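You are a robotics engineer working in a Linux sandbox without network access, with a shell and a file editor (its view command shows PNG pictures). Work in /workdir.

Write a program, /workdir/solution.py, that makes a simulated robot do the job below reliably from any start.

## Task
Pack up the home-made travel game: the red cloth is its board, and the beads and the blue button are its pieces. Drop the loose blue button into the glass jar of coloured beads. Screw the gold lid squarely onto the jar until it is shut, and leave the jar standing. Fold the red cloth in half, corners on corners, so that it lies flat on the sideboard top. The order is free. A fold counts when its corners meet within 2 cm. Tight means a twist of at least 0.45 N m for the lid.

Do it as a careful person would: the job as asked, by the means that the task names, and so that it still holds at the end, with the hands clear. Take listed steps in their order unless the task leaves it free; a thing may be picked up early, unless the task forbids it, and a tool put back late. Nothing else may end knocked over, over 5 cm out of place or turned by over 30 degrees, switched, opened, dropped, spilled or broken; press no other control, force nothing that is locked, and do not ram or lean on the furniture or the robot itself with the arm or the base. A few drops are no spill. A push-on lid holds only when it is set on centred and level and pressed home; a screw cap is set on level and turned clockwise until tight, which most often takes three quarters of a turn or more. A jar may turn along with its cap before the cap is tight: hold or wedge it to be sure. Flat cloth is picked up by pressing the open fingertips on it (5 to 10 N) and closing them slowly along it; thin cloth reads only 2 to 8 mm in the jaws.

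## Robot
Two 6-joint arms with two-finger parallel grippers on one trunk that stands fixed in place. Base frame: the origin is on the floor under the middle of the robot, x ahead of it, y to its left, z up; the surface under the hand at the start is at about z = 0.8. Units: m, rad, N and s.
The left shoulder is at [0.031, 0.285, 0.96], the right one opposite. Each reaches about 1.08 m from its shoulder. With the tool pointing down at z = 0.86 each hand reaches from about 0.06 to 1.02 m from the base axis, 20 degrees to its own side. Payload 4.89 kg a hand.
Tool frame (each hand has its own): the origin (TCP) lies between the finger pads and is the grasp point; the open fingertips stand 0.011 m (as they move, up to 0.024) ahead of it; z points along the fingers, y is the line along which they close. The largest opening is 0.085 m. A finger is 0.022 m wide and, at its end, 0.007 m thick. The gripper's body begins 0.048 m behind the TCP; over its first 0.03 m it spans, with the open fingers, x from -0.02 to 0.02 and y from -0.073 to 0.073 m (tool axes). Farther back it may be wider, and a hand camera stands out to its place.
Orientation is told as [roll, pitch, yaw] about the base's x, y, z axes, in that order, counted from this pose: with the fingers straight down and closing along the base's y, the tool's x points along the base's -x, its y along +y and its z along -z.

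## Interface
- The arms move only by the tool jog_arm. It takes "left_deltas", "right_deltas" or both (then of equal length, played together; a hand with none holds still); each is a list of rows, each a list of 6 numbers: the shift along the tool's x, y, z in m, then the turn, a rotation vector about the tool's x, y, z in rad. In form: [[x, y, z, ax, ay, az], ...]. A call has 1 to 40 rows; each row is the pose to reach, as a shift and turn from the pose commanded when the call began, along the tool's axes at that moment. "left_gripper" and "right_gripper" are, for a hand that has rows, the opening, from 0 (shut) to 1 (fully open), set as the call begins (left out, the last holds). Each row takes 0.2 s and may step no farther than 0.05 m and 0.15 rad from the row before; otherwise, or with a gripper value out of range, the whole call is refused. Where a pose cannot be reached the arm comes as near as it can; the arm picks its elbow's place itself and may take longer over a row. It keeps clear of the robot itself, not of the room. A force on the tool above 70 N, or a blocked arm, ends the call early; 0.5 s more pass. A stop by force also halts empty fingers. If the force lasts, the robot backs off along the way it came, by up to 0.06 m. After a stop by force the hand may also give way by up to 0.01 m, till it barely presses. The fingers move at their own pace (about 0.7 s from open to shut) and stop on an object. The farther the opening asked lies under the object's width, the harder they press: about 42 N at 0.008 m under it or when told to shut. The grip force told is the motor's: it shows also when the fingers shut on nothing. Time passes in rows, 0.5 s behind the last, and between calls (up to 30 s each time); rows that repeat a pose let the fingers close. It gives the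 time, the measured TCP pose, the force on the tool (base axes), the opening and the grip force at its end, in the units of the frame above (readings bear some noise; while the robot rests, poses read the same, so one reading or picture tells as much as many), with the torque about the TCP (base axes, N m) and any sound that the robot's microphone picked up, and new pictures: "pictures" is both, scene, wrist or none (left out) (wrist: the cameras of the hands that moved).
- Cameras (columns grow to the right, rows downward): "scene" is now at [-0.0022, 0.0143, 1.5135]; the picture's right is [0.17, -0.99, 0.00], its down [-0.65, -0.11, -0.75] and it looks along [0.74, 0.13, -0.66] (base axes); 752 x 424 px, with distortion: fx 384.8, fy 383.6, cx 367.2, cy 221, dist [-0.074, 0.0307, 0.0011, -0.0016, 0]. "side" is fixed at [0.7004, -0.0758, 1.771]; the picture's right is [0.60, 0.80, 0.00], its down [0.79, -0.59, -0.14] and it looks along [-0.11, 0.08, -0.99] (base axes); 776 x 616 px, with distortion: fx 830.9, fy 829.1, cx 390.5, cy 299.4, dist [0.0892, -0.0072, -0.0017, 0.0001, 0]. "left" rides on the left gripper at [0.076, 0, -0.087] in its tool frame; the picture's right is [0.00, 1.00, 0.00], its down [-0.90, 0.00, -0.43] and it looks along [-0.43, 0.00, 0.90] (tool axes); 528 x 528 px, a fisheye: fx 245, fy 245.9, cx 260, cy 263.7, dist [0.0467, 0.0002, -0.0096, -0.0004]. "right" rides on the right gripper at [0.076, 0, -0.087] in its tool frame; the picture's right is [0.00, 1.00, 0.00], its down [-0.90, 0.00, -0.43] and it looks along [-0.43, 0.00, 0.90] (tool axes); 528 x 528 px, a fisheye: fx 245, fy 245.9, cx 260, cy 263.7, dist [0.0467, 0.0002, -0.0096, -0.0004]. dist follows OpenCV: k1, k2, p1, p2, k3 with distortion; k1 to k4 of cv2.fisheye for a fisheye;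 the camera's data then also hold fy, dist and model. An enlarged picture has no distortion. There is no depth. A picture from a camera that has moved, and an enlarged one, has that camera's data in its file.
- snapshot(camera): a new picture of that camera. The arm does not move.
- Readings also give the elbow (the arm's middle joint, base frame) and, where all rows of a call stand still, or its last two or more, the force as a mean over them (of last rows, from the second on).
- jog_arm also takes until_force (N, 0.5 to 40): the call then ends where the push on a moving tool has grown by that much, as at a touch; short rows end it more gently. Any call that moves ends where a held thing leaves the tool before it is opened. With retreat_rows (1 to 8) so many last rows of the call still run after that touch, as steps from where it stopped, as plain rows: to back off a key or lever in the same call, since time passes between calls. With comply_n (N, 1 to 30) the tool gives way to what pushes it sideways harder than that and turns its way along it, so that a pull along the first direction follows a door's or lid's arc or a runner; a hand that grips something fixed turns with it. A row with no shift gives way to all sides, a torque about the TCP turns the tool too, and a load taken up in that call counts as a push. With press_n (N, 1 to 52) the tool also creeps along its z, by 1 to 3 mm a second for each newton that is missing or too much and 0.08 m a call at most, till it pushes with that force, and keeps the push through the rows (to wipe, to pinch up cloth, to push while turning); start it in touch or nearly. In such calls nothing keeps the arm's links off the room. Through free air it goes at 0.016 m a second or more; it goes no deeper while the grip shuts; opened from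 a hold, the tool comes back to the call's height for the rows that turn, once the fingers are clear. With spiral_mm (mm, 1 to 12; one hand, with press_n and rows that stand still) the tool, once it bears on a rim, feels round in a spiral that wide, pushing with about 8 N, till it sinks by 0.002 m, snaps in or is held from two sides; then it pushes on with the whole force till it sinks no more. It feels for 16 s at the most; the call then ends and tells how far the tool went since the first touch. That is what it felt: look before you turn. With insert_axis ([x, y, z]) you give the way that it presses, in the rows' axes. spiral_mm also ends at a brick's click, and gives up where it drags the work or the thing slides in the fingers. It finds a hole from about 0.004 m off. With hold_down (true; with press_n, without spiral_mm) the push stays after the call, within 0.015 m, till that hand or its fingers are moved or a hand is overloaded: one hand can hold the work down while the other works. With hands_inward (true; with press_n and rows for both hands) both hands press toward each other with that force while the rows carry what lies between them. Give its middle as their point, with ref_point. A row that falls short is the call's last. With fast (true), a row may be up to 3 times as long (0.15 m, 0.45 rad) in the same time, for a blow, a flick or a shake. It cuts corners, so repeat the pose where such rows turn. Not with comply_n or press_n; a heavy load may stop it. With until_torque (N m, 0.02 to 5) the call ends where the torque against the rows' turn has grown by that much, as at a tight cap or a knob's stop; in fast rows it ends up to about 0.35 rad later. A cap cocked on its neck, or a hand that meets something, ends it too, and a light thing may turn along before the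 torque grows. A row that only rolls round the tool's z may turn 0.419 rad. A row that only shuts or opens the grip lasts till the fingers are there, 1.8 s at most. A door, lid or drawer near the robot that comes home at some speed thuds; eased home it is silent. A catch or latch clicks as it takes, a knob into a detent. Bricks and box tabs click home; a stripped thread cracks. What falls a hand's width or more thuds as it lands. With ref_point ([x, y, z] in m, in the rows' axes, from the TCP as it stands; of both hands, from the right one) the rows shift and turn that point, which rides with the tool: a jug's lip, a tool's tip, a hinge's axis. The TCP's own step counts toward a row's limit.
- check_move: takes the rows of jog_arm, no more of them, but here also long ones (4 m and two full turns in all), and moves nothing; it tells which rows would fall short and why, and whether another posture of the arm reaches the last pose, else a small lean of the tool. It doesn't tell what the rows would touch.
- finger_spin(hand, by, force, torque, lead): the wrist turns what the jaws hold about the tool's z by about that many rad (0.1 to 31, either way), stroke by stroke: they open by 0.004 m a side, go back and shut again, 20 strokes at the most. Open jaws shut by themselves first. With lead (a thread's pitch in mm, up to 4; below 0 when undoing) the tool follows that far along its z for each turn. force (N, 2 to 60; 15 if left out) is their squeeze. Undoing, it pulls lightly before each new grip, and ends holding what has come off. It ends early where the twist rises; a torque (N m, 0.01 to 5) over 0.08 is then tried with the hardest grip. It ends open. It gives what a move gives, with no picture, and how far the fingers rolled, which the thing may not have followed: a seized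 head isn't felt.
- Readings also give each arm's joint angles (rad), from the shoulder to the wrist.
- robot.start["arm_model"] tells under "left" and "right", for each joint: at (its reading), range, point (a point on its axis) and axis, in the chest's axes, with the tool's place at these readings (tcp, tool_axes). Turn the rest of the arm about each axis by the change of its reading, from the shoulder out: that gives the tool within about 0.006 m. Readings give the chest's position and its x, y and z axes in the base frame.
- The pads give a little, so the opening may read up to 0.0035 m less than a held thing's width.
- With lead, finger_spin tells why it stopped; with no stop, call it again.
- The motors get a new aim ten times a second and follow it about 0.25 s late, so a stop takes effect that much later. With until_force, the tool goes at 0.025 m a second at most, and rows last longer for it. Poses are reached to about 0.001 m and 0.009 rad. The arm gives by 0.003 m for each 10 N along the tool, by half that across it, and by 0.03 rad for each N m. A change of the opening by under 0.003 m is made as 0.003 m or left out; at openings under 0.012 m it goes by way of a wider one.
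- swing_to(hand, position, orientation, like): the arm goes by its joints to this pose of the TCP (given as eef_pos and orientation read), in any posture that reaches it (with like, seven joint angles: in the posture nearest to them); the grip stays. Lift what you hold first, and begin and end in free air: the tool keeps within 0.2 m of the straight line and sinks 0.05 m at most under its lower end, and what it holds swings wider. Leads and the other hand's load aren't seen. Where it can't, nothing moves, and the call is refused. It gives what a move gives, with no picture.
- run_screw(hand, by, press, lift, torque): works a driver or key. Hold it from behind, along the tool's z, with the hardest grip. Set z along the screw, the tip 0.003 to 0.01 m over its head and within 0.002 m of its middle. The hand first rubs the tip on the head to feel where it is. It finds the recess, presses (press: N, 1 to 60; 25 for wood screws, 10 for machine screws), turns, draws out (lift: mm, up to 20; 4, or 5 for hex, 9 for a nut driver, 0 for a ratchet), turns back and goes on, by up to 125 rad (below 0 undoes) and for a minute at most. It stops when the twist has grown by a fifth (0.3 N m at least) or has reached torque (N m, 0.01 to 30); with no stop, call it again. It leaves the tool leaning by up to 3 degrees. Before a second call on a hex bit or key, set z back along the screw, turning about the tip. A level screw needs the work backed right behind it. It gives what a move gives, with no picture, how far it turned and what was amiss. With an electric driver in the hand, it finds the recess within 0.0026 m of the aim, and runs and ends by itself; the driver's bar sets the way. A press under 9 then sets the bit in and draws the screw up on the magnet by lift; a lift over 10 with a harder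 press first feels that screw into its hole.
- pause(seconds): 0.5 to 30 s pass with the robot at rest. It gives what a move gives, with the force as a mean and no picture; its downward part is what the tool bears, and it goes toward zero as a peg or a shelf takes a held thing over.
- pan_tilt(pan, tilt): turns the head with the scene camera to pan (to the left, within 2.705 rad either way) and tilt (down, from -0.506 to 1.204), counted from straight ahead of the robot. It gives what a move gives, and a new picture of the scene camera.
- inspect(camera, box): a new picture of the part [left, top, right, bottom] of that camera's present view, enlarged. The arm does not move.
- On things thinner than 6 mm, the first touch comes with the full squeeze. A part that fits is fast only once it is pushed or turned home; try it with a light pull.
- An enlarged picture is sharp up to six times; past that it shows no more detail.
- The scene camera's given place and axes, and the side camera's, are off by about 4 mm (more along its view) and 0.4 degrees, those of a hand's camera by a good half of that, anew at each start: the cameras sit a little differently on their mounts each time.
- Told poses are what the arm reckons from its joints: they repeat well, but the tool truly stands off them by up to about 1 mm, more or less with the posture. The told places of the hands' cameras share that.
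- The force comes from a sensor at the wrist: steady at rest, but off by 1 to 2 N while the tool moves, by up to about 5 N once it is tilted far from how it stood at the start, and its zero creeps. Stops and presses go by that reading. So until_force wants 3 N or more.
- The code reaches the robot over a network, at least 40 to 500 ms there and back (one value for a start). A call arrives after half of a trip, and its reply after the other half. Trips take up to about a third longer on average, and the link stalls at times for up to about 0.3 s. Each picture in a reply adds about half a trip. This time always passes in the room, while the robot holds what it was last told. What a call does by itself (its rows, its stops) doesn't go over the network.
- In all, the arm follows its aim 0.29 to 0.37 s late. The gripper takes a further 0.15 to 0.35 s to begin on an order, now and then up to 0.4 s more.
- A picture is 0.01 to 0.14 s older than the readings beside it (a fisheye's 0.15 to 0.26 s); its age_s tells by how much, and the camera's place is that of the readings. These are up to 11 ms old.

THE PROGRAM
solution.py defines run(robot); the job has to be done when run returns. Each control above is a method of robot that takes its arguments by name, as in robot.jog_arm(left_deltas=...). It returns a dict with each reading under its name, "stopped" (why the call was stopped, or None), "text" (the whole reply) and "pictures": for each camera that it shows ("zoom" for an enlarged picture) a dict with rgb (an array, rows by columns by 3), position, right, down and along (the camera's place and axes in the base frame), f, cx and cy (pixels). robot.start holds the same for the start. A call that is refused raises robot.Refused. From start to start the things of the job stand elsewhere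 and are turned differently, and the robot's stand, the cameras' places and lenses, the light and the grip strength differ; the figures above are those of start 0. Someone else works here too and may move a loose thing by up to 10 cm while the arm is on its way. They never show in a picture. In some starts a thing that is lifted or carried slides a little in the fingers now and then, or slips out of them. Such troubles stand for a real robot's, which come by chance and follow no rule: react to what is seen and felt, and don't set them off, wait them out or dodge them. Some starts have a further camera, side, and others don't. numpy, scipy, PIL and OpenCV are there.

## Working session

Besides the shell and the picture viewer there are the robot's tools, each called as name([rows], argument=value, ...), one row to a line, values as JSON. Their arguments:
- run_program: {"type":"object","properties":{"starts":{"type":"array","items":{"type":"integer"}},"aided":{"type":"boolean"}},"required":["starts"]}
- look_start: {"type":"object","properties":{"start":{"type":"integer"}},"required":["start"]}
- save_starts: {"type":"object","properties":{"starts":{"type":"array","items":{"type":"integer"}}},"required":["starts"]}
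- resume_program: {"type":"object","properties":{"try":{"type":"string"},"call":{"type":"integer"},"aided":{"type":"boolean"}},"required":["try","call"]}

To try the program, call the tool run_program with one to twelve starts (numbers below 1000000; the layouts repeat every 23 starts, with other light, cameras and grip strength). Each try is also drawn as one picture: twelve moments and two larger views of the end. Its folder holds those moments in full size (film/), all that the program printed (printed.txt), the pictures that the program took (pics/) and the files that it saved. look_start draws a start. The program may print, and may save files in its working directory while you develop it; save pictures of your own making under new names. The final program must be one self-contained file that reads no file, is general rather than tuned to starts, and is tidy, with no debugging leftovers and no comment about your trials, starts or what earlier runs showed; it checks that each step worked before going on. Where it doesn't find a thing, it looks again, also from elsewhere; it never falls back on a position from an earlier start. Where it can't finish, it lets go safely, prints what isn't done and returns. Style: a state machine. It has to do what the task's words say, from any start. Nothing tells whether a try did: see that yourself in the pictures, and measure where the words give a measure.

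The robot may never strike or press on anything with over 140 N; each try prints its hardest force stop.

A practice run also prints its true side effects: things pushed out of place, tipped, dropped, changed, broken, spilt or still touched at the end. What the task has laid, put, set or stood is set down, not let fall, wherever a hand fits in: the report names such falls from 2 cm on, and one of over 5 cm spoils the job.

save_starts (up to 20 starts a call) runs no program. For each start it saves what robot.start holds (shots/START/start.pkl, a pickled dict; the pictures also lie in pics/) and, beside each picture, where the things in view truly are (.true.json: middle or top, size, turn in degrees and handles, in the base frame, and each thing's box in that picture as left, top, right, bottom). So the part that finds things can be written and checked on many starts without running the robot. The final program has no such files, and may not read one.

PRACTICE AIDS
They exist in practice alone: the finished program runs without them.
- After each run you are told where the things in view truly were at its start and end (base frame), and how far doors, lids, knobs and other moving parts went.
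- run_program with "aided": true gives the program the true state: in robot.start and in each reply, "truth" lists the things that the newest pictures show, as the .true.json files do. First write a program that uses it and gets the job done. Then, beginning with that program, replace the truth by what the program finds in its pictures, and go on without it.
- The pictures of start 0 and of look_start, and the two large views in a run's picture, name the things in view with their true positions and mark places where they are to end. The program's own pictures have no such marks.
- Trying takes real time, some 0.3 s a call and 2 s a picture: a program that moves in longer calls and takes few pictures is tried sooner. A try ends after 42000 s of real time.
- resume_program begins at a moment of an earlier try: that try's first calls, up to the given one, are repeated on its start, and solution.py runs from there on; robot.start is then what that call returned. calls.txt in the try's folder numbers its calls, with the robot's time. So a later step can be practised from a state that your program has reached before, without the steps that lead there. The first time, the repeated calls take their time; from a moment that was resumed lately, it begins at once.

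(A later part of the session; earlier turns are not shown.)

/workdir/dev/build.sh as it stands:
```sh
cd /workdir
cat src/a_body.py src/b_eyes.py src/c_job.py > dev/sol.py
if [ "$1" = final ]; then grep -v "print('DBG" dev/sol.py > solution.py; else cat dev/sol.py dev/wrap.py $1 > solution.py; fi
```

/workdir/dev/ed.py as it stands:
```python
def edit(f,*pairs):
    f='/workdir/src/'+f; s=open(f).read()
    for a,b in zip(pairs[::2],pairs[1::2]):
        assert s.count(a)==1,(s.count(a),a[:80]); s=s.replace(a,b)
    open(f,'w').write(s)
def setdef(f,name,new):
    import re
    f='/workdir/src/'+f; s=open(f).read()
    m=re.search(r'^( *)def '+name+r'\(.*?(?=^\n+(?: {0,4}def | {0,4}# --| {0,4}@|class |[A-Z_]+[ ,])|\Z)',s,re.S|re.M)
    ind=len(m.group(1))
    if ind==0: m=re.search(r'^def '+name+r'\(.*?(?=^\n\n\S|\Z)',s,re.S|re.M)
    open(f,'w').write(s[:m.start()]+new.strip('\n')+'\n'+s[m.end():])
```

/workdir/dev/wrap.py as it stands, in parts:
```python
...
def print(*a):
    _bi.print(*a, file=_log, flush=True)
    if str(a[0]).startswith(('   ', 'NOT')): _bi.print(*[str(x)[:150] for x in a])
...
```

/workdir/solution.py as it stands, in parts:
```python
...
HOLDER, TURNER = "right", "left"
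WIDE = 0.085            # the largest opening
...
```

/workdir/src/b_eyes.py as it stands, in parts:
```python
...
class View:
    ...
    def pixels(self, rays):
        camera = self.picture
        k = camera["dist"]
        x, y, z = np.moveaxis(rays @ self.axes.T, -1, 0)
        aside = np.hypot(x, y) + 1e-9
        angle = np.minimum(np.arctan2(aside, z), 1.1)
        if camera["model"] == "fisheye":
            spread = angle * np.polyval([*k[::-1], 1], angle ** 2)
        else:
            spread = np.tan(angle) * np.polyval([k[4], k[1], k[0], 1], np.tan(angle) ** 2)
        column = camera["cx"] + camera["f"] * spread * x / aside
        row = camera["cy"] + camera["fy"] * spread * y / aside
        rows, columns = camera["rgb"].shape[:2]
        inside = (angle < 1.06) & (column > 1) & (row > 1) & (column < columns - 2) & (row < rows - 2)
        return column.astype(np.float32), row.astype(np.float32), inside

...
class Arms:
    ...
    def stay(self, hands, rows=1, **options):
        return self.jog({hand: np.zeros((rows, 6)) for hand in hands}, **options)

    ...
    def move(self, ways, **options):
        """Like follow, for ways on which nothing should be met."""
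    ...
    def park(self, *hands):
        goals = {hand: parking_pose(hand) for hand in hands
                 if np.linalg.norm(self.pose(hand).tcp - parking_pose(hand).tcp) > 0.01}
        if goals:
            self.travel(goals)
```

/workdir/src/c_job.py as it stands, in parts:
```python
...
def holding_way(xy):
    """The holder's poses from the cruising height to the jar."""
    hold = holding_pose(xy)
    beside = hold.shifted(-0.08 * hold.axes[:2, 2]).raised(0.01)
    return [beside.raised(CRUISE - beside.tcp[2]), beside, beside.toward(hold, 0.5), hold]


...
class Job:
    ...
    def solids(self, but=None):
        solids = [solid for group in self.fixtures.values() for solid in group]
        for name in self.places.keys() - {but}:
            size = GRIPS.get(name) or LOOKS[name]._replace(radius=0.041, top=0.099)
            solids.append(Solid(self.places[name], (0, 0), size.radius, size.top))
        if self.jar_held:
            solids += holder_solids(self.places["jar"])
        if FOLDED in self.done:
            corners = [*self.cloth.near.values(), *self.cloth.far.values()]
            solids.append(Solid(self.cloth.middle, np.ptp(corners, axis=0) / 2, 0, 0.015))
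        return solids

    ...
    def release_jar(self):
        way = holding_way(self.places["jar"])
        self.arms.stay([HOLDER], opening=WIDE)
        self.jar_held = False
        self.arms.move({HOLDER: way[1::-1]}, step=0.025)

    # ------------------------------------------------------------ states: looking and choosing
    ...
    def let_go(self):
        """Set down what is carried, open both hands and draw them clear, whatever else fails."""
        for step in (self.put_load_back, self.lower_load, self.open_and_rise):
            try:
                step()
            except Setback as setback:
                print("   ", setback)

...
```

resume_program(try="037_start2", call=132, aided=true)

```text
start 2: the program ran to its end; ended at 668 s after 160 calls; force stops 0; side effects: bead jar was pushed out of place; picture: runs/038_start2/film.png
truly, at the start (base frame, m): button middle [0.667, -0.219, 0.802], turned 22.0 degrees; bead jar middle [0.841, -0.058, 0.854], turned 164.0 degrees; red patch middle [0.62, -0.07, 0.8], its own corners [[0.489, -0.146, 0.8], [0.739, -0.164, 0.8], [0.751, 0.006, 0.8], [0.501, 0.023, 0.8]], 100% lying open; sideboard top top [0.67, 0.1, 0.8], turned -90.0 degrees; press dial middle [0.461, 0.24, 0.85], turned to 0.0 degrees (shut 0.0, open 270.0); press power key middle [0.468, 0.305, 0.832], slid to -0.0 (shut 0.0, open 0.002); press platen middle [0.637, 0.52, 1.048], turned to 55.0 degrees (shut 0.0, open 55.0); heart pattern middle [0.535, -0.43, 0.8], its own corners [[0.425, -0.285, 0.8], [0.435, -0.582, 0.8], [0.645, -0.575, 0.8], [0.635, -0.278, 0.8]], 100% lying open; heat press middle [0.623, 0.435, 0.867], turned -90.0 degrees
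truly, at the end (base frame, m): button middle [0.601, 0.118, 0.835], turned -3.0 degrees; bead jar middle [0.587, 0.102, 0.854], turned 165.0 degrees; red patch middle [0.558, -0.067, 0.802], its own corners [[0.497, -0.149, 0.8], [0.5, -0.146, 0.803], [0.512, 0.019, 0.809], [0.508, 0.021, 0.8]], 49% lying open; sideboard top top [0.67, 0.1, 0.8], turned -90.0 degrees; press dial middle [0.461, 0.24, 0.85], turned to 0.0 degrees (shut 0.0, open 270.0); press power key middle [0.468, 0.305, 0.832], slid to -0.0 (shut 0.0, open 0.002); lid middle [0.587, 0.102, 0.904], turned 52.0 degrees; heart pattern middle [0.535, -0.43, 0.8], its own corners [[0.425, -0.285, 0.8], [0.435, -0.582, 0.8], [0.645, -0.575, 0.8], [0.635, -0.278, 0.8]], 100% lying open; press platen middle [0.637, 0.52, 1.048], turned to 55.0 degrees (shut 0.0, open 55.0); heat press middle [0.623, 0.435, 0.867], turned -90.0 degrees
truly, parts that move: press dial turns from 0 (shut) to 270 (open) degrees: 0 at the start, 0 to 0 on the way, 0 at the end; press power key slides from 0 (shut) to 2 (open) mm: -0 at the start, -0 to -0 on the way, -0 at the end; press platen turns from 0 (shut) to 55 (open) degrees: 55 at the start, 55 to 55 on the way, 55 at the end; small buttons drawer slides from 0 (shut) to 90 (open) mm: 0 at the start, 0 to 0 on the way, 0 at the end; small stones drawer slides from 0 (shut) to 90 (open) mm: 0 at the start, 0 to 0 on the way, 0 at the end; small thread drawer slides from 0 (shut) to 90 (open) mm: 0 at the start, 0 to 0 on the way, 0 at the end; small spares drawer slides from 0 (shut) to 90 (open) mm: 0 at the start, 0 to 0 on the way, 0 at the end; top sideboard drawer slides from 0 (shut) to 408 (open) mm: 0 at the start, 0 to 0 on the way, 0 at the end
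    a move was stopped: stopped in row 7 (right hand): the held thing left the tool; the commanded pose is now the measured one
    a move was stopped: stopped in row 7 (right hand): the held thing left the tool; the commanded pose is now the measured one
    0.67 N m after 0.70 turns
```

resume_program(try="037_start7", call=220, aided=true)

```text
start 7: the program ran to its end; ended at 683 s after 88 calls; force stops 0; side effects: none; picture: runs/039_start7/film.png
truly, at the start (base frame, m): button middle [0.498, -0.149, 0.802], turned -51.0 degrees; bead jar middle [0.813, 0.068, 0.854], turned -14.0 degrees; red patch middle [0.62, 0.03, 0.8], its own corners [[0.489, -0.046, 0.8], [0.739, -0.064, 0.8], [0.751, 0.106, 0.8], [0.501, 0.123, 0.8]], 100% lying open; sideboard top top [0.67, 0.2, 0.8], turned -90.0 degrees; press platen middle [0.637, 0.62, 1.048], turned to 55.0 degrees (shut 0.0, open 55.0); heart pattern middle [0.535, -0.33, 0.8], its own corners [[0.425, -0.185, 0.8], [0.435, -0.482, 0.8], [0.645, -0.475, 0.8], [0.635, -0.178, 0.8]], 100% lying open; press dial middle [0.461, 0.34, 0.85], turned to 0.0 degrees (shut 0.0, open 270.0); press power key middle [0.468, 0.405, 0.832], slid to -0.0 (shut 0.0, open 0.002); heat press middle [0.623, 0.535, 0.867], turned -90.0 degrees; thread spool middle [0.82, -0.391, 0.892], turned -90.0 degrees; small buttons drawer middle [0.851, -0.309, 0.885], slid to 0.0 (shut 0.0, open 0.09)
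truly, at the end (base frame, m): button middle [0.604, 0.208, 0.833], turned 30.0 degrees; bead jar middle [0.592, 0.202, 0.854], turned -12.0 degrees; red patch middle [0.562, 0.031, 0.802], its own corners [[0.502, -0.051, 0.8], [0.498, -0.047, 0.811], [0.515, 0.117, 0.807], [0.511, 0.118, 0.8]], 49% lying open; sideboard top top [0.67, 0.2, 0.8], turned -90.0 degrees; press dial middle [0.461, 0.34, 0.85], turned to 0.0 degrees (shut 0.0, open 270.0); press power key middle [0.468, 0.405, 0.832], slid to -0.0 (shut 0.0, open 0.002); lid middle [0.592, 0.202, 0.904], turned 26.0 degrees; heart pattern middle [0.535, -0.33, 0.8], its own corners [[0.425, -0.185, 0.8], [0.435, -0.482, 0.8], [0.645, -0.475, 0.8], [0.635, -0.178, 0.8]], 100% lying open; heat press middle [0.623, 0.535, 0.867], turned -90.0 degrees
truly, parts that move: press platen turns from 0 (shut) to 55 (open) degrees: 55 at the start, 55 to 55 on the way, 55 at the end; press dial turns from 0 (shut) to 270 (open) degrees: 0 at the start, 0 to 0 on the way, 0 at the end; press power key slides from 0 (shut) to 2 (open) mm: -0 at the start, -0 to -0 on the way, -0 at the end; small buttons drawer slides from 0 (shut) to 90 (open) mm: 0 at the start, 0 to 0 on the way, 0 at the end; small stones drawer slides from 0 (shut) to 90 (open) mm: 0 at the start, 0 to 0 on the way, 0 at the end; small thread drawer slides from 0 (shut) to 90 (open) mm: 0 at the start, 0 to 0 on the way, 0 at the end; small spares drawer slides from 0 (shut) to 90 (open) mm: 0 at the start, 0 to 0 on the way, 0 at the end; top sideboard drawer slides from 0 (shut) to 408 (open) mm: 0 at the start, 0 to 0 on the way, 0 at the end
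    0.70 N m after 0.70 turns
```

```bash
cd /workdir; sh dev/build.sh final; wc -l solution.py; awk 'length>120{print FILENAME": "FNR": "length}' solution.py; grep -n "DBG\|truth\|open(\|pickle\|TODO" solution.py; grep -n "print(" solution.py; python3 -m pyflakes solution.py 2>&1 | head; python3 - <<'E'
import ast,re,collections
s=open('/workdir/solution.py').read(); t=ast.parse(s)
names=[n.name for n in ast.walk(t) if isinstance(n,(ast.FunctionDef,ast.ClassDef))]+[x.id for n in t.body if isinstance(n,ast.Assign) for tt in n.targets for x in ast.walk(tt) if isinstance(x,ast.Name)]
print('unused:',[n for n in names if len(re.findall(r'\b'+n+r'\b',s))<2])
E
grep -n "#" solution.py | grep -v "# ---" | cut -c1-150; sed -n '/def lid_in_fingers/,/def screw_lid/p' solution.py
```

```text
1364 solution.py
806:            print(f"{self.arms.reading['t']:.0f} s: {state.__name__}")
810:                print("   ", setback)
927:            print("    the red cloth is not to be seen")
1226:        print(f"    {arms.twisting(TURNER):.2f} N m after {self.lid_turn / 2 / np.pi:.2f} turns")
1327:                print("   ", setback)
1358:            print("   ", setback)
1360:            print("done:" if goal in self.done else "NOT done:", goal)
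python3.13: No module named pyflakes
unused: []
15:CRUISE = 1.0            # a TCP this high passes over all loose things
16:CARRYING = 0.025        # a load this high stays off the top even if it slides in the fingers
22:WIDE = 0.085            # the largest opening
23:SHUT = 0.0006           # jaws that read less are empty
39:    share: float        # so much of its outline has to show, at least
44:    opening: float      # before the grip
45:    widths: tuple       # what the jaws read when they hold it
46:    height: float       # of the grip's middle over the table
47:    tips: float         # of the fingertips over the table
48:    on_cloth: float     # so much higher on the cloth, which the fingers would catch
49:    pitches: tuple      # leans of the tool that will do, the best one first
335:        votes = votes + cv2.dilate(vote, np.ones((3, 3)))       # views differ by a few mm
466:    near: dict          # the corners nearer the robot, by the hand on their side
606:AMPLE, TIGHT = 0.02, 0.008      # clearances: more is no better, less will not do
607:PINCH = 0.019                   # the opening with which the cloth is pinched
608:CREEP = 0.011                   # how far the cloth slides toward its far edge as that is lifted
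609:LIP = 0.018                     # how much of the pinched edge is left standing up, to be smoothed out
610:BENDS = 0.01                    # the length of cloth that goes into the fold and the pinched edge
611:LID_SEATED = 0.1208             # the TCP's height over the table when the held lid is on the thread
791:        self.places = {}            # of the round things that stand on the top
792:        self.fixtures = {}          # solids for the wall, the press and the drawer box
841:            fit += 0.2                              # glare or shade may hide a part of the outline
950:                self.lid_on = not self.lid_on       # it may have fallen onto the jar, or off it
    def lid_in_fingers(self):
        """The height of the held lid's top over the turner's TCP, as the turner's camera shows it."""
        tcp = self.arms.pose(TURNER).tcp
        look = LOOKS["lid"]._replace(top=tcp[2] - TABLE - 0.0065)
        return disc_height(self.arms.look(TURNER), look, tcp[:2]) - tcp[2]

    def seat_lid(self):
        """Centre the lid over the mouth and let it feel its way onto the thread."""
        arms, gripped = self.arms, self.lid_in_fingers()
        self.carry(turning_pose(self.places["jar"], LID_SEATED + 0.028))
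        arms.lower_to_touch(TURNER, 0.04, force=3)
        for feeling in ({"press_n": 4}, {"press_n": 8, "spiral_mm": 6}):
            if not self.holds(TURNER, "lid"):
                raise Setback("the lid has left the fingers")
            arms.stay([TURNER], rows=5, **feeling)
            slide = self.lid_in_fingers() - gripped
            proud = arms.pose(TURNER).tcp[2] + slide - TABLE - LID_SEATED
            if not -0.006 < slide < 0.009 or proud > 0.013:
                break
            if abs(proud) < 0.0035:
                self.load, self.lid_on = None, True
                return self.screw_lid
        self.lid_upturned = abs(slide) < 0.003 and 0.006 < proud < 0.013
        arms.move({TURNER: [arms.pose(TURNER).raised(0.028)]}, step=0.01)
        raise Setback("the lid seems to be upside down" if self.lid_upturned else "the lid is not on the thread")

    def screw_lid(self):
```

```bash
cd /workdir/dev; python3 - <<'E'
from ed import *
edit('b_eyes.py','''        camera = self.picture
        k = camera["dist"]
''','''        camera = {"model": "pinhole", "dist": np.zeros(5), "fy": self.picture["f"], **self.picture}
        k = camera["dist"]
''')
edit('c_job.py','''        way = holding_way(self.places["jar"])
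        self.arms.stay([HOLDER], opening=WIDE)
        self.jar_held = False
        self.arms.move({HOLDER: way[1::-1]}, step=0.025)
''','''        if self.jar_held:
            self.arms.stay([HOLDER], opening=WIDE)
            self.jar_held = False
            self.arms.move({HOLDER: holding_way(self.places["jar"])[1::-1]}, step=0.025)
''','self.lower_load, self.open_and_rise):','self.lower_load, self.open_and_rise, self.release_jar):',
'''        if self.jar_held:
            arms.park(TURNER)
            self.release_jar()
''','''        if self.jar_held:
            arms.park(TURNER)
''')
E
sh build.sh final; cd ..; python3 -c "import solution"; awk 'length>120' solution.py; md5sum solution.py
```

```text
976505c32977ad0a69a8f3563dfc5624  solution.py
```

run_program(starts=[200,201,202,203,204,205,206,207,208,209,210,211])

```text
start 200: the program ran to its end; ended at 300 s after 127 calls; force stops 0; side effects: none; picture: runs/040_start200/film.png
truly, at the start (base frame, m): button middle [0.747, -0.439, 0.802], turned -28.0 degrees; bead jar middle [0.812, 0.015, 0.854], turned -168.0 degrees; red patch middle [0.67, -0.02, 0.8], its own corners [[0.54, -0.096, 0.8], [0.789, -0.114, 0.8], [0.801, 0.056, 0.8], [0.551, 0.073, 0.8]], 100% lying open; sideboard top top [0.72, 0.15, 0.8], turned -90.0 degrees; press dial middle [0.511, 0.29, 0.85], turned to 0.0 degrees (shut 0.0, open 270.0); press power key middle [0.518, 0.355, 0.832], slid to -0.0 (shut 0.0, open 0.002); press platen middle [0.687, 0.57, 1.048], turned to 55.0 degrees (shut 0.0, open 55.0); heat press middle [0.673, 0.485, 0.867], turned -90.0 degrees; heart pattern middle [0.585, -0.38, 0.8], its own corners [[0.475, -0.235, 0.8], [0.485, -0.532, 0.8], [0.695, -0.525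, 0.8], [0.685, -0.228, 0.8]], 100% lying open; heat press cord middle [0.858, 0.303, 0.813]; lid middle [0.87, 0.13, 0.807], turned -90.0 degrees; heat press plug middle [0.988, 0.28, 0.9], turned -90.0 degrees
truly, at the end (base frame, m): button middle [0.822, 0.01, 0.834], turned 25.0 degrees; bead jar middle [0.814, 0.014, 0.854], turned -169.0 degrees; red patch middle [0.613, -0.019, 0.802], its own corners [[0.552, -0.1, 0.8], [0.55, -0.099, 0.807], [0.561, 0.066, 0.808], [0.562, 0.069, 0.8]], 49% lying open; sideboard top top [0.72, 0.15, 0.8], turned -90.0 degrees; press dial middle [0.511, 0.29, 0.85], turned to 0.0 degrees (shut 0.0, open 270.0); press power key middle [0.518, 0.355, 0.832], slid to -0.0 (shut 0.0, open 0.002); heart pattern middle [0.585, -0.38, 0.8], its own corners [[0.475, -0.235, 0.8], [0.485, -0.532, 0.8], [0.695, -0.525, 0.8], [0.685, -0.228, 0.8]], 100% lying open
truly, parts that move: press dial turns from 0 (shut) to 270 (open) degrees: 0 at the start, 0 to 0 on the way, 0 at the end; press power key slides from 0 (shut) to 2 (open) mm: -0 at the start, -0 to -0 on the way, -0 at the end; press platen turns from 0 (shut) to 55 (open) degrees: 55 at the start, 55 to 55 on the way, 55 at the end; small buttons drawer slides from 0 (shut) to 90 (open) mm: 0 at the start, 0 to 0 on the way, 0 at the end; small stones drawer slides from 0 (shut) to 90 (open) mm: 0 at the start, 0 to 0 on the way, 0 at the end; small thread drawer slides from 0 (shut) to 90 (open) mm: 0 at the start, 0 to 0 on the way, 0 at the end; small spares drawer slides from 0 (shut) to 90 (open) mm: 0 at the start, 0 to 0 on the way, 0 at the end; top sideboard drawer slides from 0 (shut) to 408 (open) mm: 0 at the start, 0 to 0 on the way, 0 at the end
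0 s: find_board
0 s: survey
17 s: choose
17 s: bring_jar
50 s: choose
50 s: pick_button
71 s: drop_button
92 s: check_button
95 s: choose
95 s: bring_lid
95 s: hold_jar
120 s: pick_lid
136 s: seat_lid
153 s: screw_lid
188 s: tighten_lid
    0.66 N m after 0.70 turns
213 s: choose
213 s: pinch_cloth
234 s: fold_cloth
246 s: smooth_corners
261 s: check_fold
263 s: choose
263 s: return_jar
293 s: choose
293 s: finish
done: the button is in the jar
done: the lid is screwed shut
done: the cloth is folded
done: the jar stands in its own place

start 201: the program ran to its end; ended at 337 s after 134 calls; force stops 0; side effects: none; picture: runs/040_start201/film.png
truly, at the start (base frame, m): button middle [0.868, -0.268, 0.802], turned 147.0 degrees; bead jar middle [0.805, -0.052, 0.854], turned -174.0 degrees; red patch middle [0.62, -0.02, 0.8], its own corners [[0.489, -0.096, 0.8], [0.739, -0.114, 0.8], [0.751, 0.056, 0.8], [0.501, 0.073, 0.8]], 100% lying open; sideboard top top [0.67, 0.15, 0.8], turned -90.0 degrees; press dial middle [0.461, 0.29, 0.85], turned to 0.0 degrees (shut 0.0, open 270.0); press power key middle [0.468, 0.355, 0.832], slid to -0.0 (shut 0.0, open 0.002); heart pattern middle [0.535, -0.38, 0.8], its own corners [[0.425, -0.235, 0.8], [0.435, -0.532, 0.8], [0.645, -0.525, 0.8], [0.635, -0.228, 0.8]], 100% lying open; press platen middle [0.637, 0.57, 1.048], turned to 55.0 degrees (shut 0.0, open 55.0)
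truly, at the end (base frame, m): button middle [0.812, -0.06, 0.835], turned 156.0 degrees; bead jar middle [0.806, -0.052, 0.854], turned -175.0 degrees; red patch middle [0.561, -0.014, 0.802], its own corners [[0.499, -0.095, 0.8], [0.495, -0.091, 0.81], [0.517, 0.074, 0.81], [0.513, 0.074, 0.8]], 49% lying open; sideboard top top [0.67, 0.15, 0.8], turned -90.0 degrees; press dial middle [0.461, 0.29, 0.85], turned to 0.0 degrees (shut 0.0, open 270.0); press power key middle [0.468, 0.355, 0.832], slid to -0.0 (shut 0.0, open 0.002); heart pattern middle [0.535, -0.38, 0.8], its own corners [[0.425, -0.235, 0.8], [0.435, -0.532, 0.8], [0.645, -0.525, 0.8], [0.635, -0.228, 0.8]], 100% lying open; heat press middle [0.623, 0.485, 0.867], turned -90.0 degrees; press platen middle [0.637, 0.57, 1.048], turned to 55.0 degrees (shut 0.0, open 55.0)
truly, parts that move: press dial turns from 0 (shut) to 270 (open) degrees: 0 at the start, 0 to 0 on the way, 0 at the end; press power key slides from 0 (shut) to 2 (open) mm: -0 at the start, -0 to -0 on the way, -0 at the end; press platen turns from 0 (shut) to 55 (open) degrees: 55 at the start, 55 to 55 on the way, 55 at the end; small buttons drawer slides from 0 (shut) to 90 (open) mm: 0 at the start, 0 to 0 on the way, 0 at the end; small stones drawer slides from 0 (shut) to 90 (open) mm: 0 at the start, 0 to 0 on the way, 0 at the end; small thread drawer slides from 0 (shut) to 90 (open) mm: 0 at the start, 0 to 0 on the way, 0 at the end; small spares drawer slides from 0 (shut) to 90 (open) mm: 0 at the start, 0 to 0 on the way, 0 at the end; top sideboard drawer slides from 0 (shut) to 408 (open) mm: 0 at the start, 0 to 0 on the way, 0 at the end
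0 s: find_board
0 s: survey
18 s: choose
18 s: bring_jar
53 s: choose
53 s: pick_button
53 s: draw_button_out
80 s: pick_button
96 s: drop_button
115 s: check_button
119 s: choose
119 s: bring_lid
119 s: hold_jar
145 s: pick_lid
161 s: seat_lid
182 s: screw_lid
219 s: tighten_lid
    0.67 N m after 0.70 turns
246 s: choose
246 s: pinch_cloth
267 s: fold_cloth
280 s: smooth_corners
295 s: check_fold
297 s: choose
297 s: return_jar
330 s: choose
330 s: finish
done: the button is in the jar
done: the lid is screwed shut
done: the cloth is folded
done: the jar stands in its own place

start 202: the program ran to its end; ended at 384 s after 172 calls; force stops 0; side effects: none; picture: runs/040_start202/film.png
truly, at the start (base frame, m): button middle [0.74, -0.27, 0.802], turned 52.0 degrees; bead jar middle [0.729, 0.161, 0.854], turned -77.0 degrees; red patch middle [0.62, -0.02, 0.8], its own corners [[0.489, -0.096, 0.8], [0.739, -0.114, 0.8], [0.751, 0.056, 0.8], [0.501, 0.074, 0.8]], 100% lying open; sideboard top top [0.67, 0.15, 0.8], turned -90.0 degrees; press dial middle [0.461, 0.29, 0.85], turned to 0.0 degrees (shut 0.0, open 270.0); press platen middle [0.637, 0.57, 1.048], turned to 55.0 degrees (shut 0.0, open 55.0); press power key middle [0.468, 0.355, 0.832], slid to -0.0 (shut 0.0, open 0.002); heat press middle [0.622, 0.485, 0.867], turned -90.0 degrees; heart pattern middle [0.535, -0.38, 0.8], its own corners [[0.425, -0.235, 0.8], [0.435, -0.532, 0.8], [0.645, -0.525, 0.8], [0.635, -0.228, 0.8]], 100% lying open; heat press cord middle [0.808, 0.303, 0.813]; pen pot middle [0.86, -0.18, 0.849], turned -90.0 degrees
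truly, at the end (base frame, m): button middle [0.741, 0.168, 0.834], turned -83.0 degrees; bead jar middle [0.73, 0.16, 0.854], turned -78.0 degrees; red patch middle [0.563, -0.016, 0.802], its own corners [[0.5, -0.097, 0.8], [0.497, -0.092, 0.81], [0.511, 0.071, 0.808], [0.513, 0.073, 0.8]], 49% lying open; sideboard top top [0.67, 0.15, 0.8], turned -90.0 degrees; press dial middle [0.461, 0.29, 0.85], turned to 0.0 degrees (shut 0.0, open 270.0); press power key middle [0.468, 0.355, 0.832], slid to -0.0 (shut 0.0, open 0.002); heart pattern middle [0.535, -0.38, 0.8], its own corners [[0.425, -0.235, 0.8], [0.435, -0.532, 0.8], [0.645, -0.525, 0.8], [0.635, -0.228, 0.8]], 100% lying open; heat press middle [0.622, 0.485, 0.867], turned -90.0 degrees; press platen middle [0.637, 0.57, 1.048], turned to 55.0 degrees (shut 0.0, open 55.0)
truly, parts that move: press dial turns from 0 (shut) to 270 (open) degrees: 0 at the start, 0 to 0 on the way, 0 at the end; press platen turns from 0 (shut) to 55 (open) degrees: 55 at the start, 55 to 55 on the way, 55 at the end; press power key slides from 0 (shut) to 2 (open) mm: -0 at the start, -0 to -0 on the way, -0 at the end; small buttons drawer slides from 0 (shut) to 90 (open) mm: 0 at the start, 0 to 0 on the way, 0 at the end; small stones drawer slides from 0 (shut) to 90 (open) mm: 0 at the start, 0 to 0 on the way, 0 at the end; small thread drawer slides from 0 (shut) to 90 (open) mm: 0 at the start, 0 to 0 on the way, 0 at the end; small spares drawer slides from 0 (shut) to 90 (open) mm: 0 at the start, 0 to 0 on the way, 0 at the end; top sideboard drawer slides from 0 (shut) to 408 (open) mm: 0 at the start, 0 to 0 on the way, 0 at the end
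0 s: find_board
0 s: survey
15 s: choose
15 s: bring_jar
44 s: choose
44 s: pick_button
62 s: drop_button
79 s: check_button
82 s: choose
82 s: bring_lid
82 s: hold_jar
105 s: pick_lid
119 s: seat_lid
    the lid is not on the thread
141 s: recover
169 s: survey
187 s: choose
187 s: bring_lid
187 s: hold_jar
215 s: pick_lid
228 s: seat_lid
253 s: screw_lid
285 s: tighten_lid
    0.66 N m after 0.70 turns
308 s: choose
308 s: pinch_cloth
326 s: fold_cloth
337 s: smooth_corners
351 s: check_fold
352 s: choose
352 s: return_jar
379 s: choose
379 s: finish
done: the button is in the jar
done: the lid is screwed shut
done: the cloth is folded
done: the jar stands in its own place

start 203: the program ran to its end; ended at 269 s after 125 calls; force stops 0; side effects: none; picture: runs/040_start203/film.png
truly, at the start (base frame, m): button middle [0.511, -0.188, 0.802], turned -71.0 degrees; bead jar middle [0.786, -0.033, 0.854], turned -2.0 degrees; red patch middle [0.62, -0.02, 0.8], its own corners [[0.489, -0.096, 0.8], [0.739, -0.114, 0.8], [0.751, 0.056, 0.8], [0.501, 0.073, 0.8]], 100% lying open; sideboard top top [0.67, 0.15, 0.8], turned -90.0 degrees; press dial middle [0.461, 0.29, 0.85], turned to 0.0 degrees (shut 0.0, open 270.0); press power key middle [0.468, 0.355, 0.832], slid to -0.0 (shut 0.0, open 0.002); press platen middle [0.637, 0.57, 1.048], turned to 55.0 degrees (shut 0.0, open 55.0); heat press middle [0.623, 0.485, 0.867], turned -90.0 degrees; heart pattern middle [0.535, -0.38, 0.8], its own corners [[0.425, -0.235, 0.8], [0.435, -0.532, 0.8], [0.645, -0.525, 0.8], [0.635, -0.228, 0.8]], 100% lying open
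truly, at the end (base frame, m): button middle [0.781, -0.024, 0.835], turned -89.0 degrees; bead jar middle [0.788, -0.032, 0.854], turned -1.0 degrees; red patch middle [0.562, -0.014, 0.802], its own corners [[0.499, -0.094, 0.8], [0.493, -0.09, 0.808], [0.516, 0.075, 0.805], [0.515, 0.075, 0.8]], 50% lying open; sideboard top top [0.67, 0.15, 0.8], turned -90.0 degrees; press dial middle [0.461, 0.29, 0.85], turned to 0.0 degrees (shut 0.0, open 270.0); press power key middle [0.468, 0.355, 0.832], slid to -0.0 (shut 0.0, open 0.002); heart pattern middle [0.535, -0.38, 0.8], its own corners [[0.425, -0.235, 0.8], [0.435, -0.532, 0.8], [0.645, -0.525, 0.8], [0.635, -0.228, 0.8]], 100% lying open; heat press middle [0.623, 0.485, 0.867], turned -90.0 degrees; press platen middle [0.637, 0.57, 1.048], turned to 55.0 degrees (shut 0.0, open 55.0)
truly, parts that move: press dial turns from 0 (shut) to 270 (open) degrees: 0 at the start, 0 to 0 on the way, 0 at the end; press power key slides from 0 (shut) to 2 (open) mm: -0 at the start, -0 to -0 on the way, -0 at the end; press platen turns from 0 (shut) to 55 (open) degrees: 55 at the start, 55 to 55 on the way, 55 at the end; small buttons drawer slides from 0 (shut) to 90 (open) mm: 0 at the start, 0 to 0 on the way, 0 at the end; small stones drawer slides from 0 (shut) to 90 (open) mm: 0 at the start, 0 to 0 on the way, 0 at the end; small thread drawer slides from 0 (shut) to 90 (open) mm: 0 at the start, 0 to 0 on the way, 0 at the end; small spares drawer slides from 0 (shut) to 90 (open) mm: 0 at the start, 0 to 0 on the way, 0 at the end; top sideboard drawer slides from 0 (shut) to 408 (open) mm: 0 at the start, 0 to 0 on the way, 0 at the end
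0 s: find_board
0 s: survey
15 s: choose
15 s: bring_jar
47 s: choose
47 s: pick_button
62 s: drop_button
77 s: check_button
80 s: choose
80 s: bring_lid
80 s: hold_jar
104 s: pick_lid
119 s: seat_lid
136 s: screw_lid
169 s: tighten_lid
    0.68 N m after 0.70 turns
192 s: choose
192 s: pinch_cloth
207 s: fold_cloth
218 s: smooth_corners
232 s: check_fold
234 s: choose
234 s: return_jar
264 s: choose
264 s: finish
done: the button is in the jar
done: the lid is screwed shut
done: the cloth is folded
done: the jar stands in its own place

start 204: the program ran to its end; ended at 370 s after 196 calls; force stops 0; side effects: none; picture: runs/040_start204/film.png
truly, at the start (base frame, m): button middle [0.66, -0.181, 0.802], turned 38.0 degrees; bead jar middle [0.839, -0.021, 0.854], turned -15.0 degrees; red patch middle [0.67, -0.02, 0.8], its own corners [[0.539, -0.096, 0.8], [0.789, -0.114, 0.8], [0.801, 0.056, 0.8], [0.551, 0.073, 0.8]], 100% lying open; sideboard top top [0.72, 0.15, 0.8], turned -90.0 degrees; press dial middle [0.511, 0.29, 0.85], turned to 0.0 degrees (shut 0.0, open 270.0); press power key middle [0.518, 0.355, 0.832], slid to -0.0 (shut 0.0, open 0.002); heart pattern middle [0.585, -0.38, 0.8], its own corners [[0.475, -0.235, 0.8], [0.485, -0.532, 0.8], [0.695, -0.525, 0.8], [0.685, -0.228, 0.8]], 100% lying open; press platen middle [0.687, 0.57, 1.048], turned to 55.0 degrees (shut 0.0, open 55.0)
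truly, at the end (base frame, m): button middle [0.851, 0.002, 0.837], turned -146.0 degrees; bead jar middle [0.841, -0.019, 0.854], turned -16.0 degrees; red patch middle [0.613, -0.016, 0.803], its own corners [[0.554, -0.095, 0.8], [0.549, -0.083, 0.8], [0.578, 0.074, 0.806], [0.575, 0.074, 0.8]], 45% lying open; sideboard top top [0.72, 0.15, 0.8], turned -90.0 degrees; press dial middle [0.511, 0.29, 0.85], turned to 0.0 degrees (shut 0.0, open 270.0); press power key middle [0.518, 0.355, 0.832], slid to -0.0 (shut 0.0, open 0.002); heart pattern middle [0.585, -0.38, 0.8], its own corners [[0.475, -0.235, 0.8], [0.485, -0.532, 0.8], [0.695, -0.525, 0.8], [0.685, -0.228, 0.8]], 100% lying open
truly, parts that move: press dial turns from 0 (shut) to 270 (open) degrees: 0 at the start, 0 to 0 on the way, 0 at the end; press power key slides from 0 (shut) to 2 (open) mm: -0 at the start, -0 to -0 on the way, -0 at the end; press platen turns from 0 (shut) to 55 (open) degrees: 55 at the start, 55 to 55 on the way, 55 at the end; small buttons drawer slides from 0 (shut) to 90 (open) mm: 0 at the start, 0 to 0 on the way, 0 at the end; small stones drawer slides from 0 (shut) to 90 (open) mm: 0 at the start, 0 to 0 on the way, 0 at the end; small thread drawer slides from 0 (shut) to 90 (open) mm: 0 at the start, 0 to 0 on the way, 0 at the end; small spares drawer slides from 0 (shut) to 90 (open) mm: 0 at the start, 0 to 0 on the way, 0 at the end; top sideboard drawer slides from 0 (shut) to 408 (open) mm: 0 at the start, 0 to 0 on the way, 0 at the end
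0 s: find_board
0 s: survey
14 s: choose
14 s: bring_jar
    a move was stopped: stopped in row 5 (right hand): the held thing left the tool; the commanded pose is now the measured one
34 s: recover
35 s: survey
50 s: choose
50 s: bring_jar
78 s: choose
78 s: pick_button
91 s: drop_button
    a move was stopped: stopped in row 18 (right hand): the held thing left the tool; the commanded pose is now the measured one
96 s: recover
99 s: survey
114 s: choose
114 s: pick_button
133 s: drop_button
145 s: check_button
148 s: choose
148 s: bring_lid
148 s: hold_jar
171 s: pick_lid
184 s: seat_lid
204 s: screw_lid
235 s: tighten_lid
    0.66 N m after 0.70 turns
255 s: choose
255 s: pinch_cloth
273 s: fold_cloth
    a corner of the cloth has left the fingers
276 s: recover
282 s: survey
299 s: choose
299 s: pinch_cloth
313 s: fold_cloth
323 s: smooth_corners
336 s: check_fold
338 s: choose
338 s: return_jar
365 s: choose
365 s: finish
done: the button is in the jar
done: the lid is screwed shut
done: the cloth is folded
done: the jar stands in its own place

start 205: the program ran to its end; ended at 332 s after 168 calls; force stops 0; side effects: none; picture: runs/040_start205/film.png
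truly, at the start (base frame, m): button middle [0.734, -0.246, 0.802], turned 80.0 degrees; bead jar middle [0.912, 0.01, 0.854], turned -132.0 degrees; red patch middle [0.67, 0.03, 0.8], its own corners [[0.539, -0.046, 0.8], [0.789, -0.064, 0.8], [0.801, 0.106, 0.8], [0.551, 0.124, 0.8]], 100% lying open; sideboard top top [0.72, 0.2, 0.8], turned -90.0 degrees; press dial middle [0.511, 0.34, 0.85], turned to 0.0 degrees (shut 0.0, open 270.0); heart pattern middle [0.585, -0.33, 0.8], its own corners [[0.475, -0.185, 0.8], [0.485, -0.482, 0.8], [0.695, -0.475, 0.8], [0.685, -0.178, 0.8]], 100% lying open; press power key middle [0.518, 0.405, 0.832], slid to -0.0 (shut 0.0, open 0.002); press platen middle [0.687, 0.62, 1.048], turned to 55.0 degrees (shut 0.0, open 55.0)
truly, at the end (base frame, m): button middle [0.918, 0.007, 0.835], turned 34.0 degrees; bead jar middle [0.913, 0.009, 0.854], turned -127.0 degrees; red patch middle [0.609, 0.035, 0.802], its own corners [[0.546, -0.045, 0.8], [0.541, -0.041, 0.805], [0.564, 0.123, 0.805], [0.56, 0.124, 0.8]], 49% lying open; sideboard top top [0.72, 0.2, 0.8], turned -90.0 degrees; press dial middle [0.511, 0.34, 0.85], turned to 0.0 degrees (shut 0.0, open 270.0); press power key middle [0.518, 0.405, 0.832], slid to -0.0 (shut 0.0, open 0.002); heart pattern middle [0.585, -0.33, 0.8], its own corners [[0.475, -0.185, 0.8], [0.485, -0.482, 0.8], [0.695, -0.475, 0.8], [0.685, -0.178, 0.8]], 100% lying open
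truly, parts that move: press dial turns from 0 (shut) to 270 (open) degrees: 0 at the start, 0 to 0 on the way, 0 at the end; press power key slides from 0 (shut) to 2 (open) mm: -0 at the start, -0 to -0 on the way, -0 at the end; press platen turns from 0 (shut) to 55 (open) degrees: 55 at the start, 55 to 55 on the way, 55 at the end; small buttons drawer slides from 0 (shut) to 90 (open) mm: 0 at the start, 0 to 0 on the way, 0 at the end; small stones drawer slides from 0 (shut) to 90 (open) mm: 0 at the start, 0 to 0 on the way, 0 at the end; small thread drawer slides from 0 (shut) to 90 (open) mm: 0 at the start, 0 to 0 on the way, 0 at the end; small spares drawer slides from 0 (shut) to 90 (open) mm: 0 at the start, 0 to 0 on the way, 0 at the end; top sideboard drawer slides from 0 (shut) to 408 (open) mm: 0 at the start, 0 to 0 on the way, 0 at the end
0 s: find_board
0 s: survey
13 s: choose
13 s: bring_jar
43 s: choose
43 s: pick_button
    the button is not to be seen where it was
54 s: recover
58 s: survey
72 s: choose
72 s: pick_button
93 s: drop_button
112 s: check_button
115 s: choose
115 s: bring_lid
115 s: hold_jar
138 s: pick_lid
151 s: seat_lid
167 s: screw_lid
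198 s: tighten_lid
    0.69 N m after 0.70 turns
219 s: choose
219 s: pinch_cloth
237 s: fold_cloth
247 s: smooth_corners
260 s: check_fold
262 s: choose
262 s: return_jar
    a move was stopped: stopped in row 18 (left hand): the held thing left the tool; the commanded pose is now the measured one
283 s: recover
286 s: survey
300 s: choose
300 s: return_jar
326 s: choose
326 s: finish
done: the button is in the jar
done: the lid is screwed shut
done: the cloth is folded
done: the jar stands in its own place

start 206: the program ran to its end; ended at 268 s after 129 calls; force stops 0; side effects: none; picture: runs/040_start206/film.png
truly, at the start (base frame, m): button middle [0.706, -0.321, 0.802], turned 74.0 degrees; bead jar middle [0.79, 0.023, 0.854], turned -163.0 degrees; red patch middle [0.62, 0.03, 0.8], its own corners [[0.489, -0.046, 0.8], [0.739, -0.064, 0.8], [0.751, 0.106, 0.8], [0.501, 0.124, 0.8]], 100% lying open; sideboard top top [0.67, 0.2, 0.8], turned -90.0 degrees; press dial middle [0.461, 0.34, 0.85], turned to 0.0 degrees (shut 0.0, open 270.0); press power key middle [0.468, 0.405, 0.832], slid to -0.0 (shut 0.0, open 0.002); press platen middle [0.637, 0.62, 1.048], turned to 55.0 degrees (shut 0.0, open 55.0); heat press middle [0.622, 0.535, 0.867], turned -90.0 degrees; heat press cord middle [0.808, 0.353, 0.813]; lid middle [0.82, 0.18, 0.807], turned -90.0 degrees; heart pattern middle [0.535, -0.33, 0.8], its own corners [[0.425, -0.185, 0.8], [0.435, -0.482, 0.8], [0.645, -0.475, 0.8], [0.635, -0.178, 0.8]], 100% lying open; heat press plug middle [0.938, 0.33, 0.9], turned -90.0 degrees
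truly, at the end (base frame, m): button middle [0.796, 0.023, 0.836], turned 24.0 degrees; bead jar middle [0.792, 0.022, 0.854], turned -164.0 degrees; red patch middle [0.559, 0.033, 0.802], its own corners [[0.496, -0.045, 0.8], [0.494, -0.042, 0.807], [0.519, 0.119, 0.805], [0.515, 0.124, 0.8]], 48% lying open; sideboard top top [0.67, 0.2, 0.8], turned -90.0 degrees; press dial middle [0.461, 0.34, 0.85], turned to 0.0 degrees (shut 0.0, open 270.0); press power key middle [0.468, 0.405, 0.832], slid to -0.0 (shut 0.0, open 0.002); heart pattern middle [0.535, -0.33, 0.8], its own corners [[0.425, -0.185, 0.8], [0.435, -0.482, 0.8], [0.645, -0.475, 0.8], [0.635, -0.178, 0.8]], 100% lying open; heat press middle [0.622, 0.535, 0.867], turned -90.0 degrees
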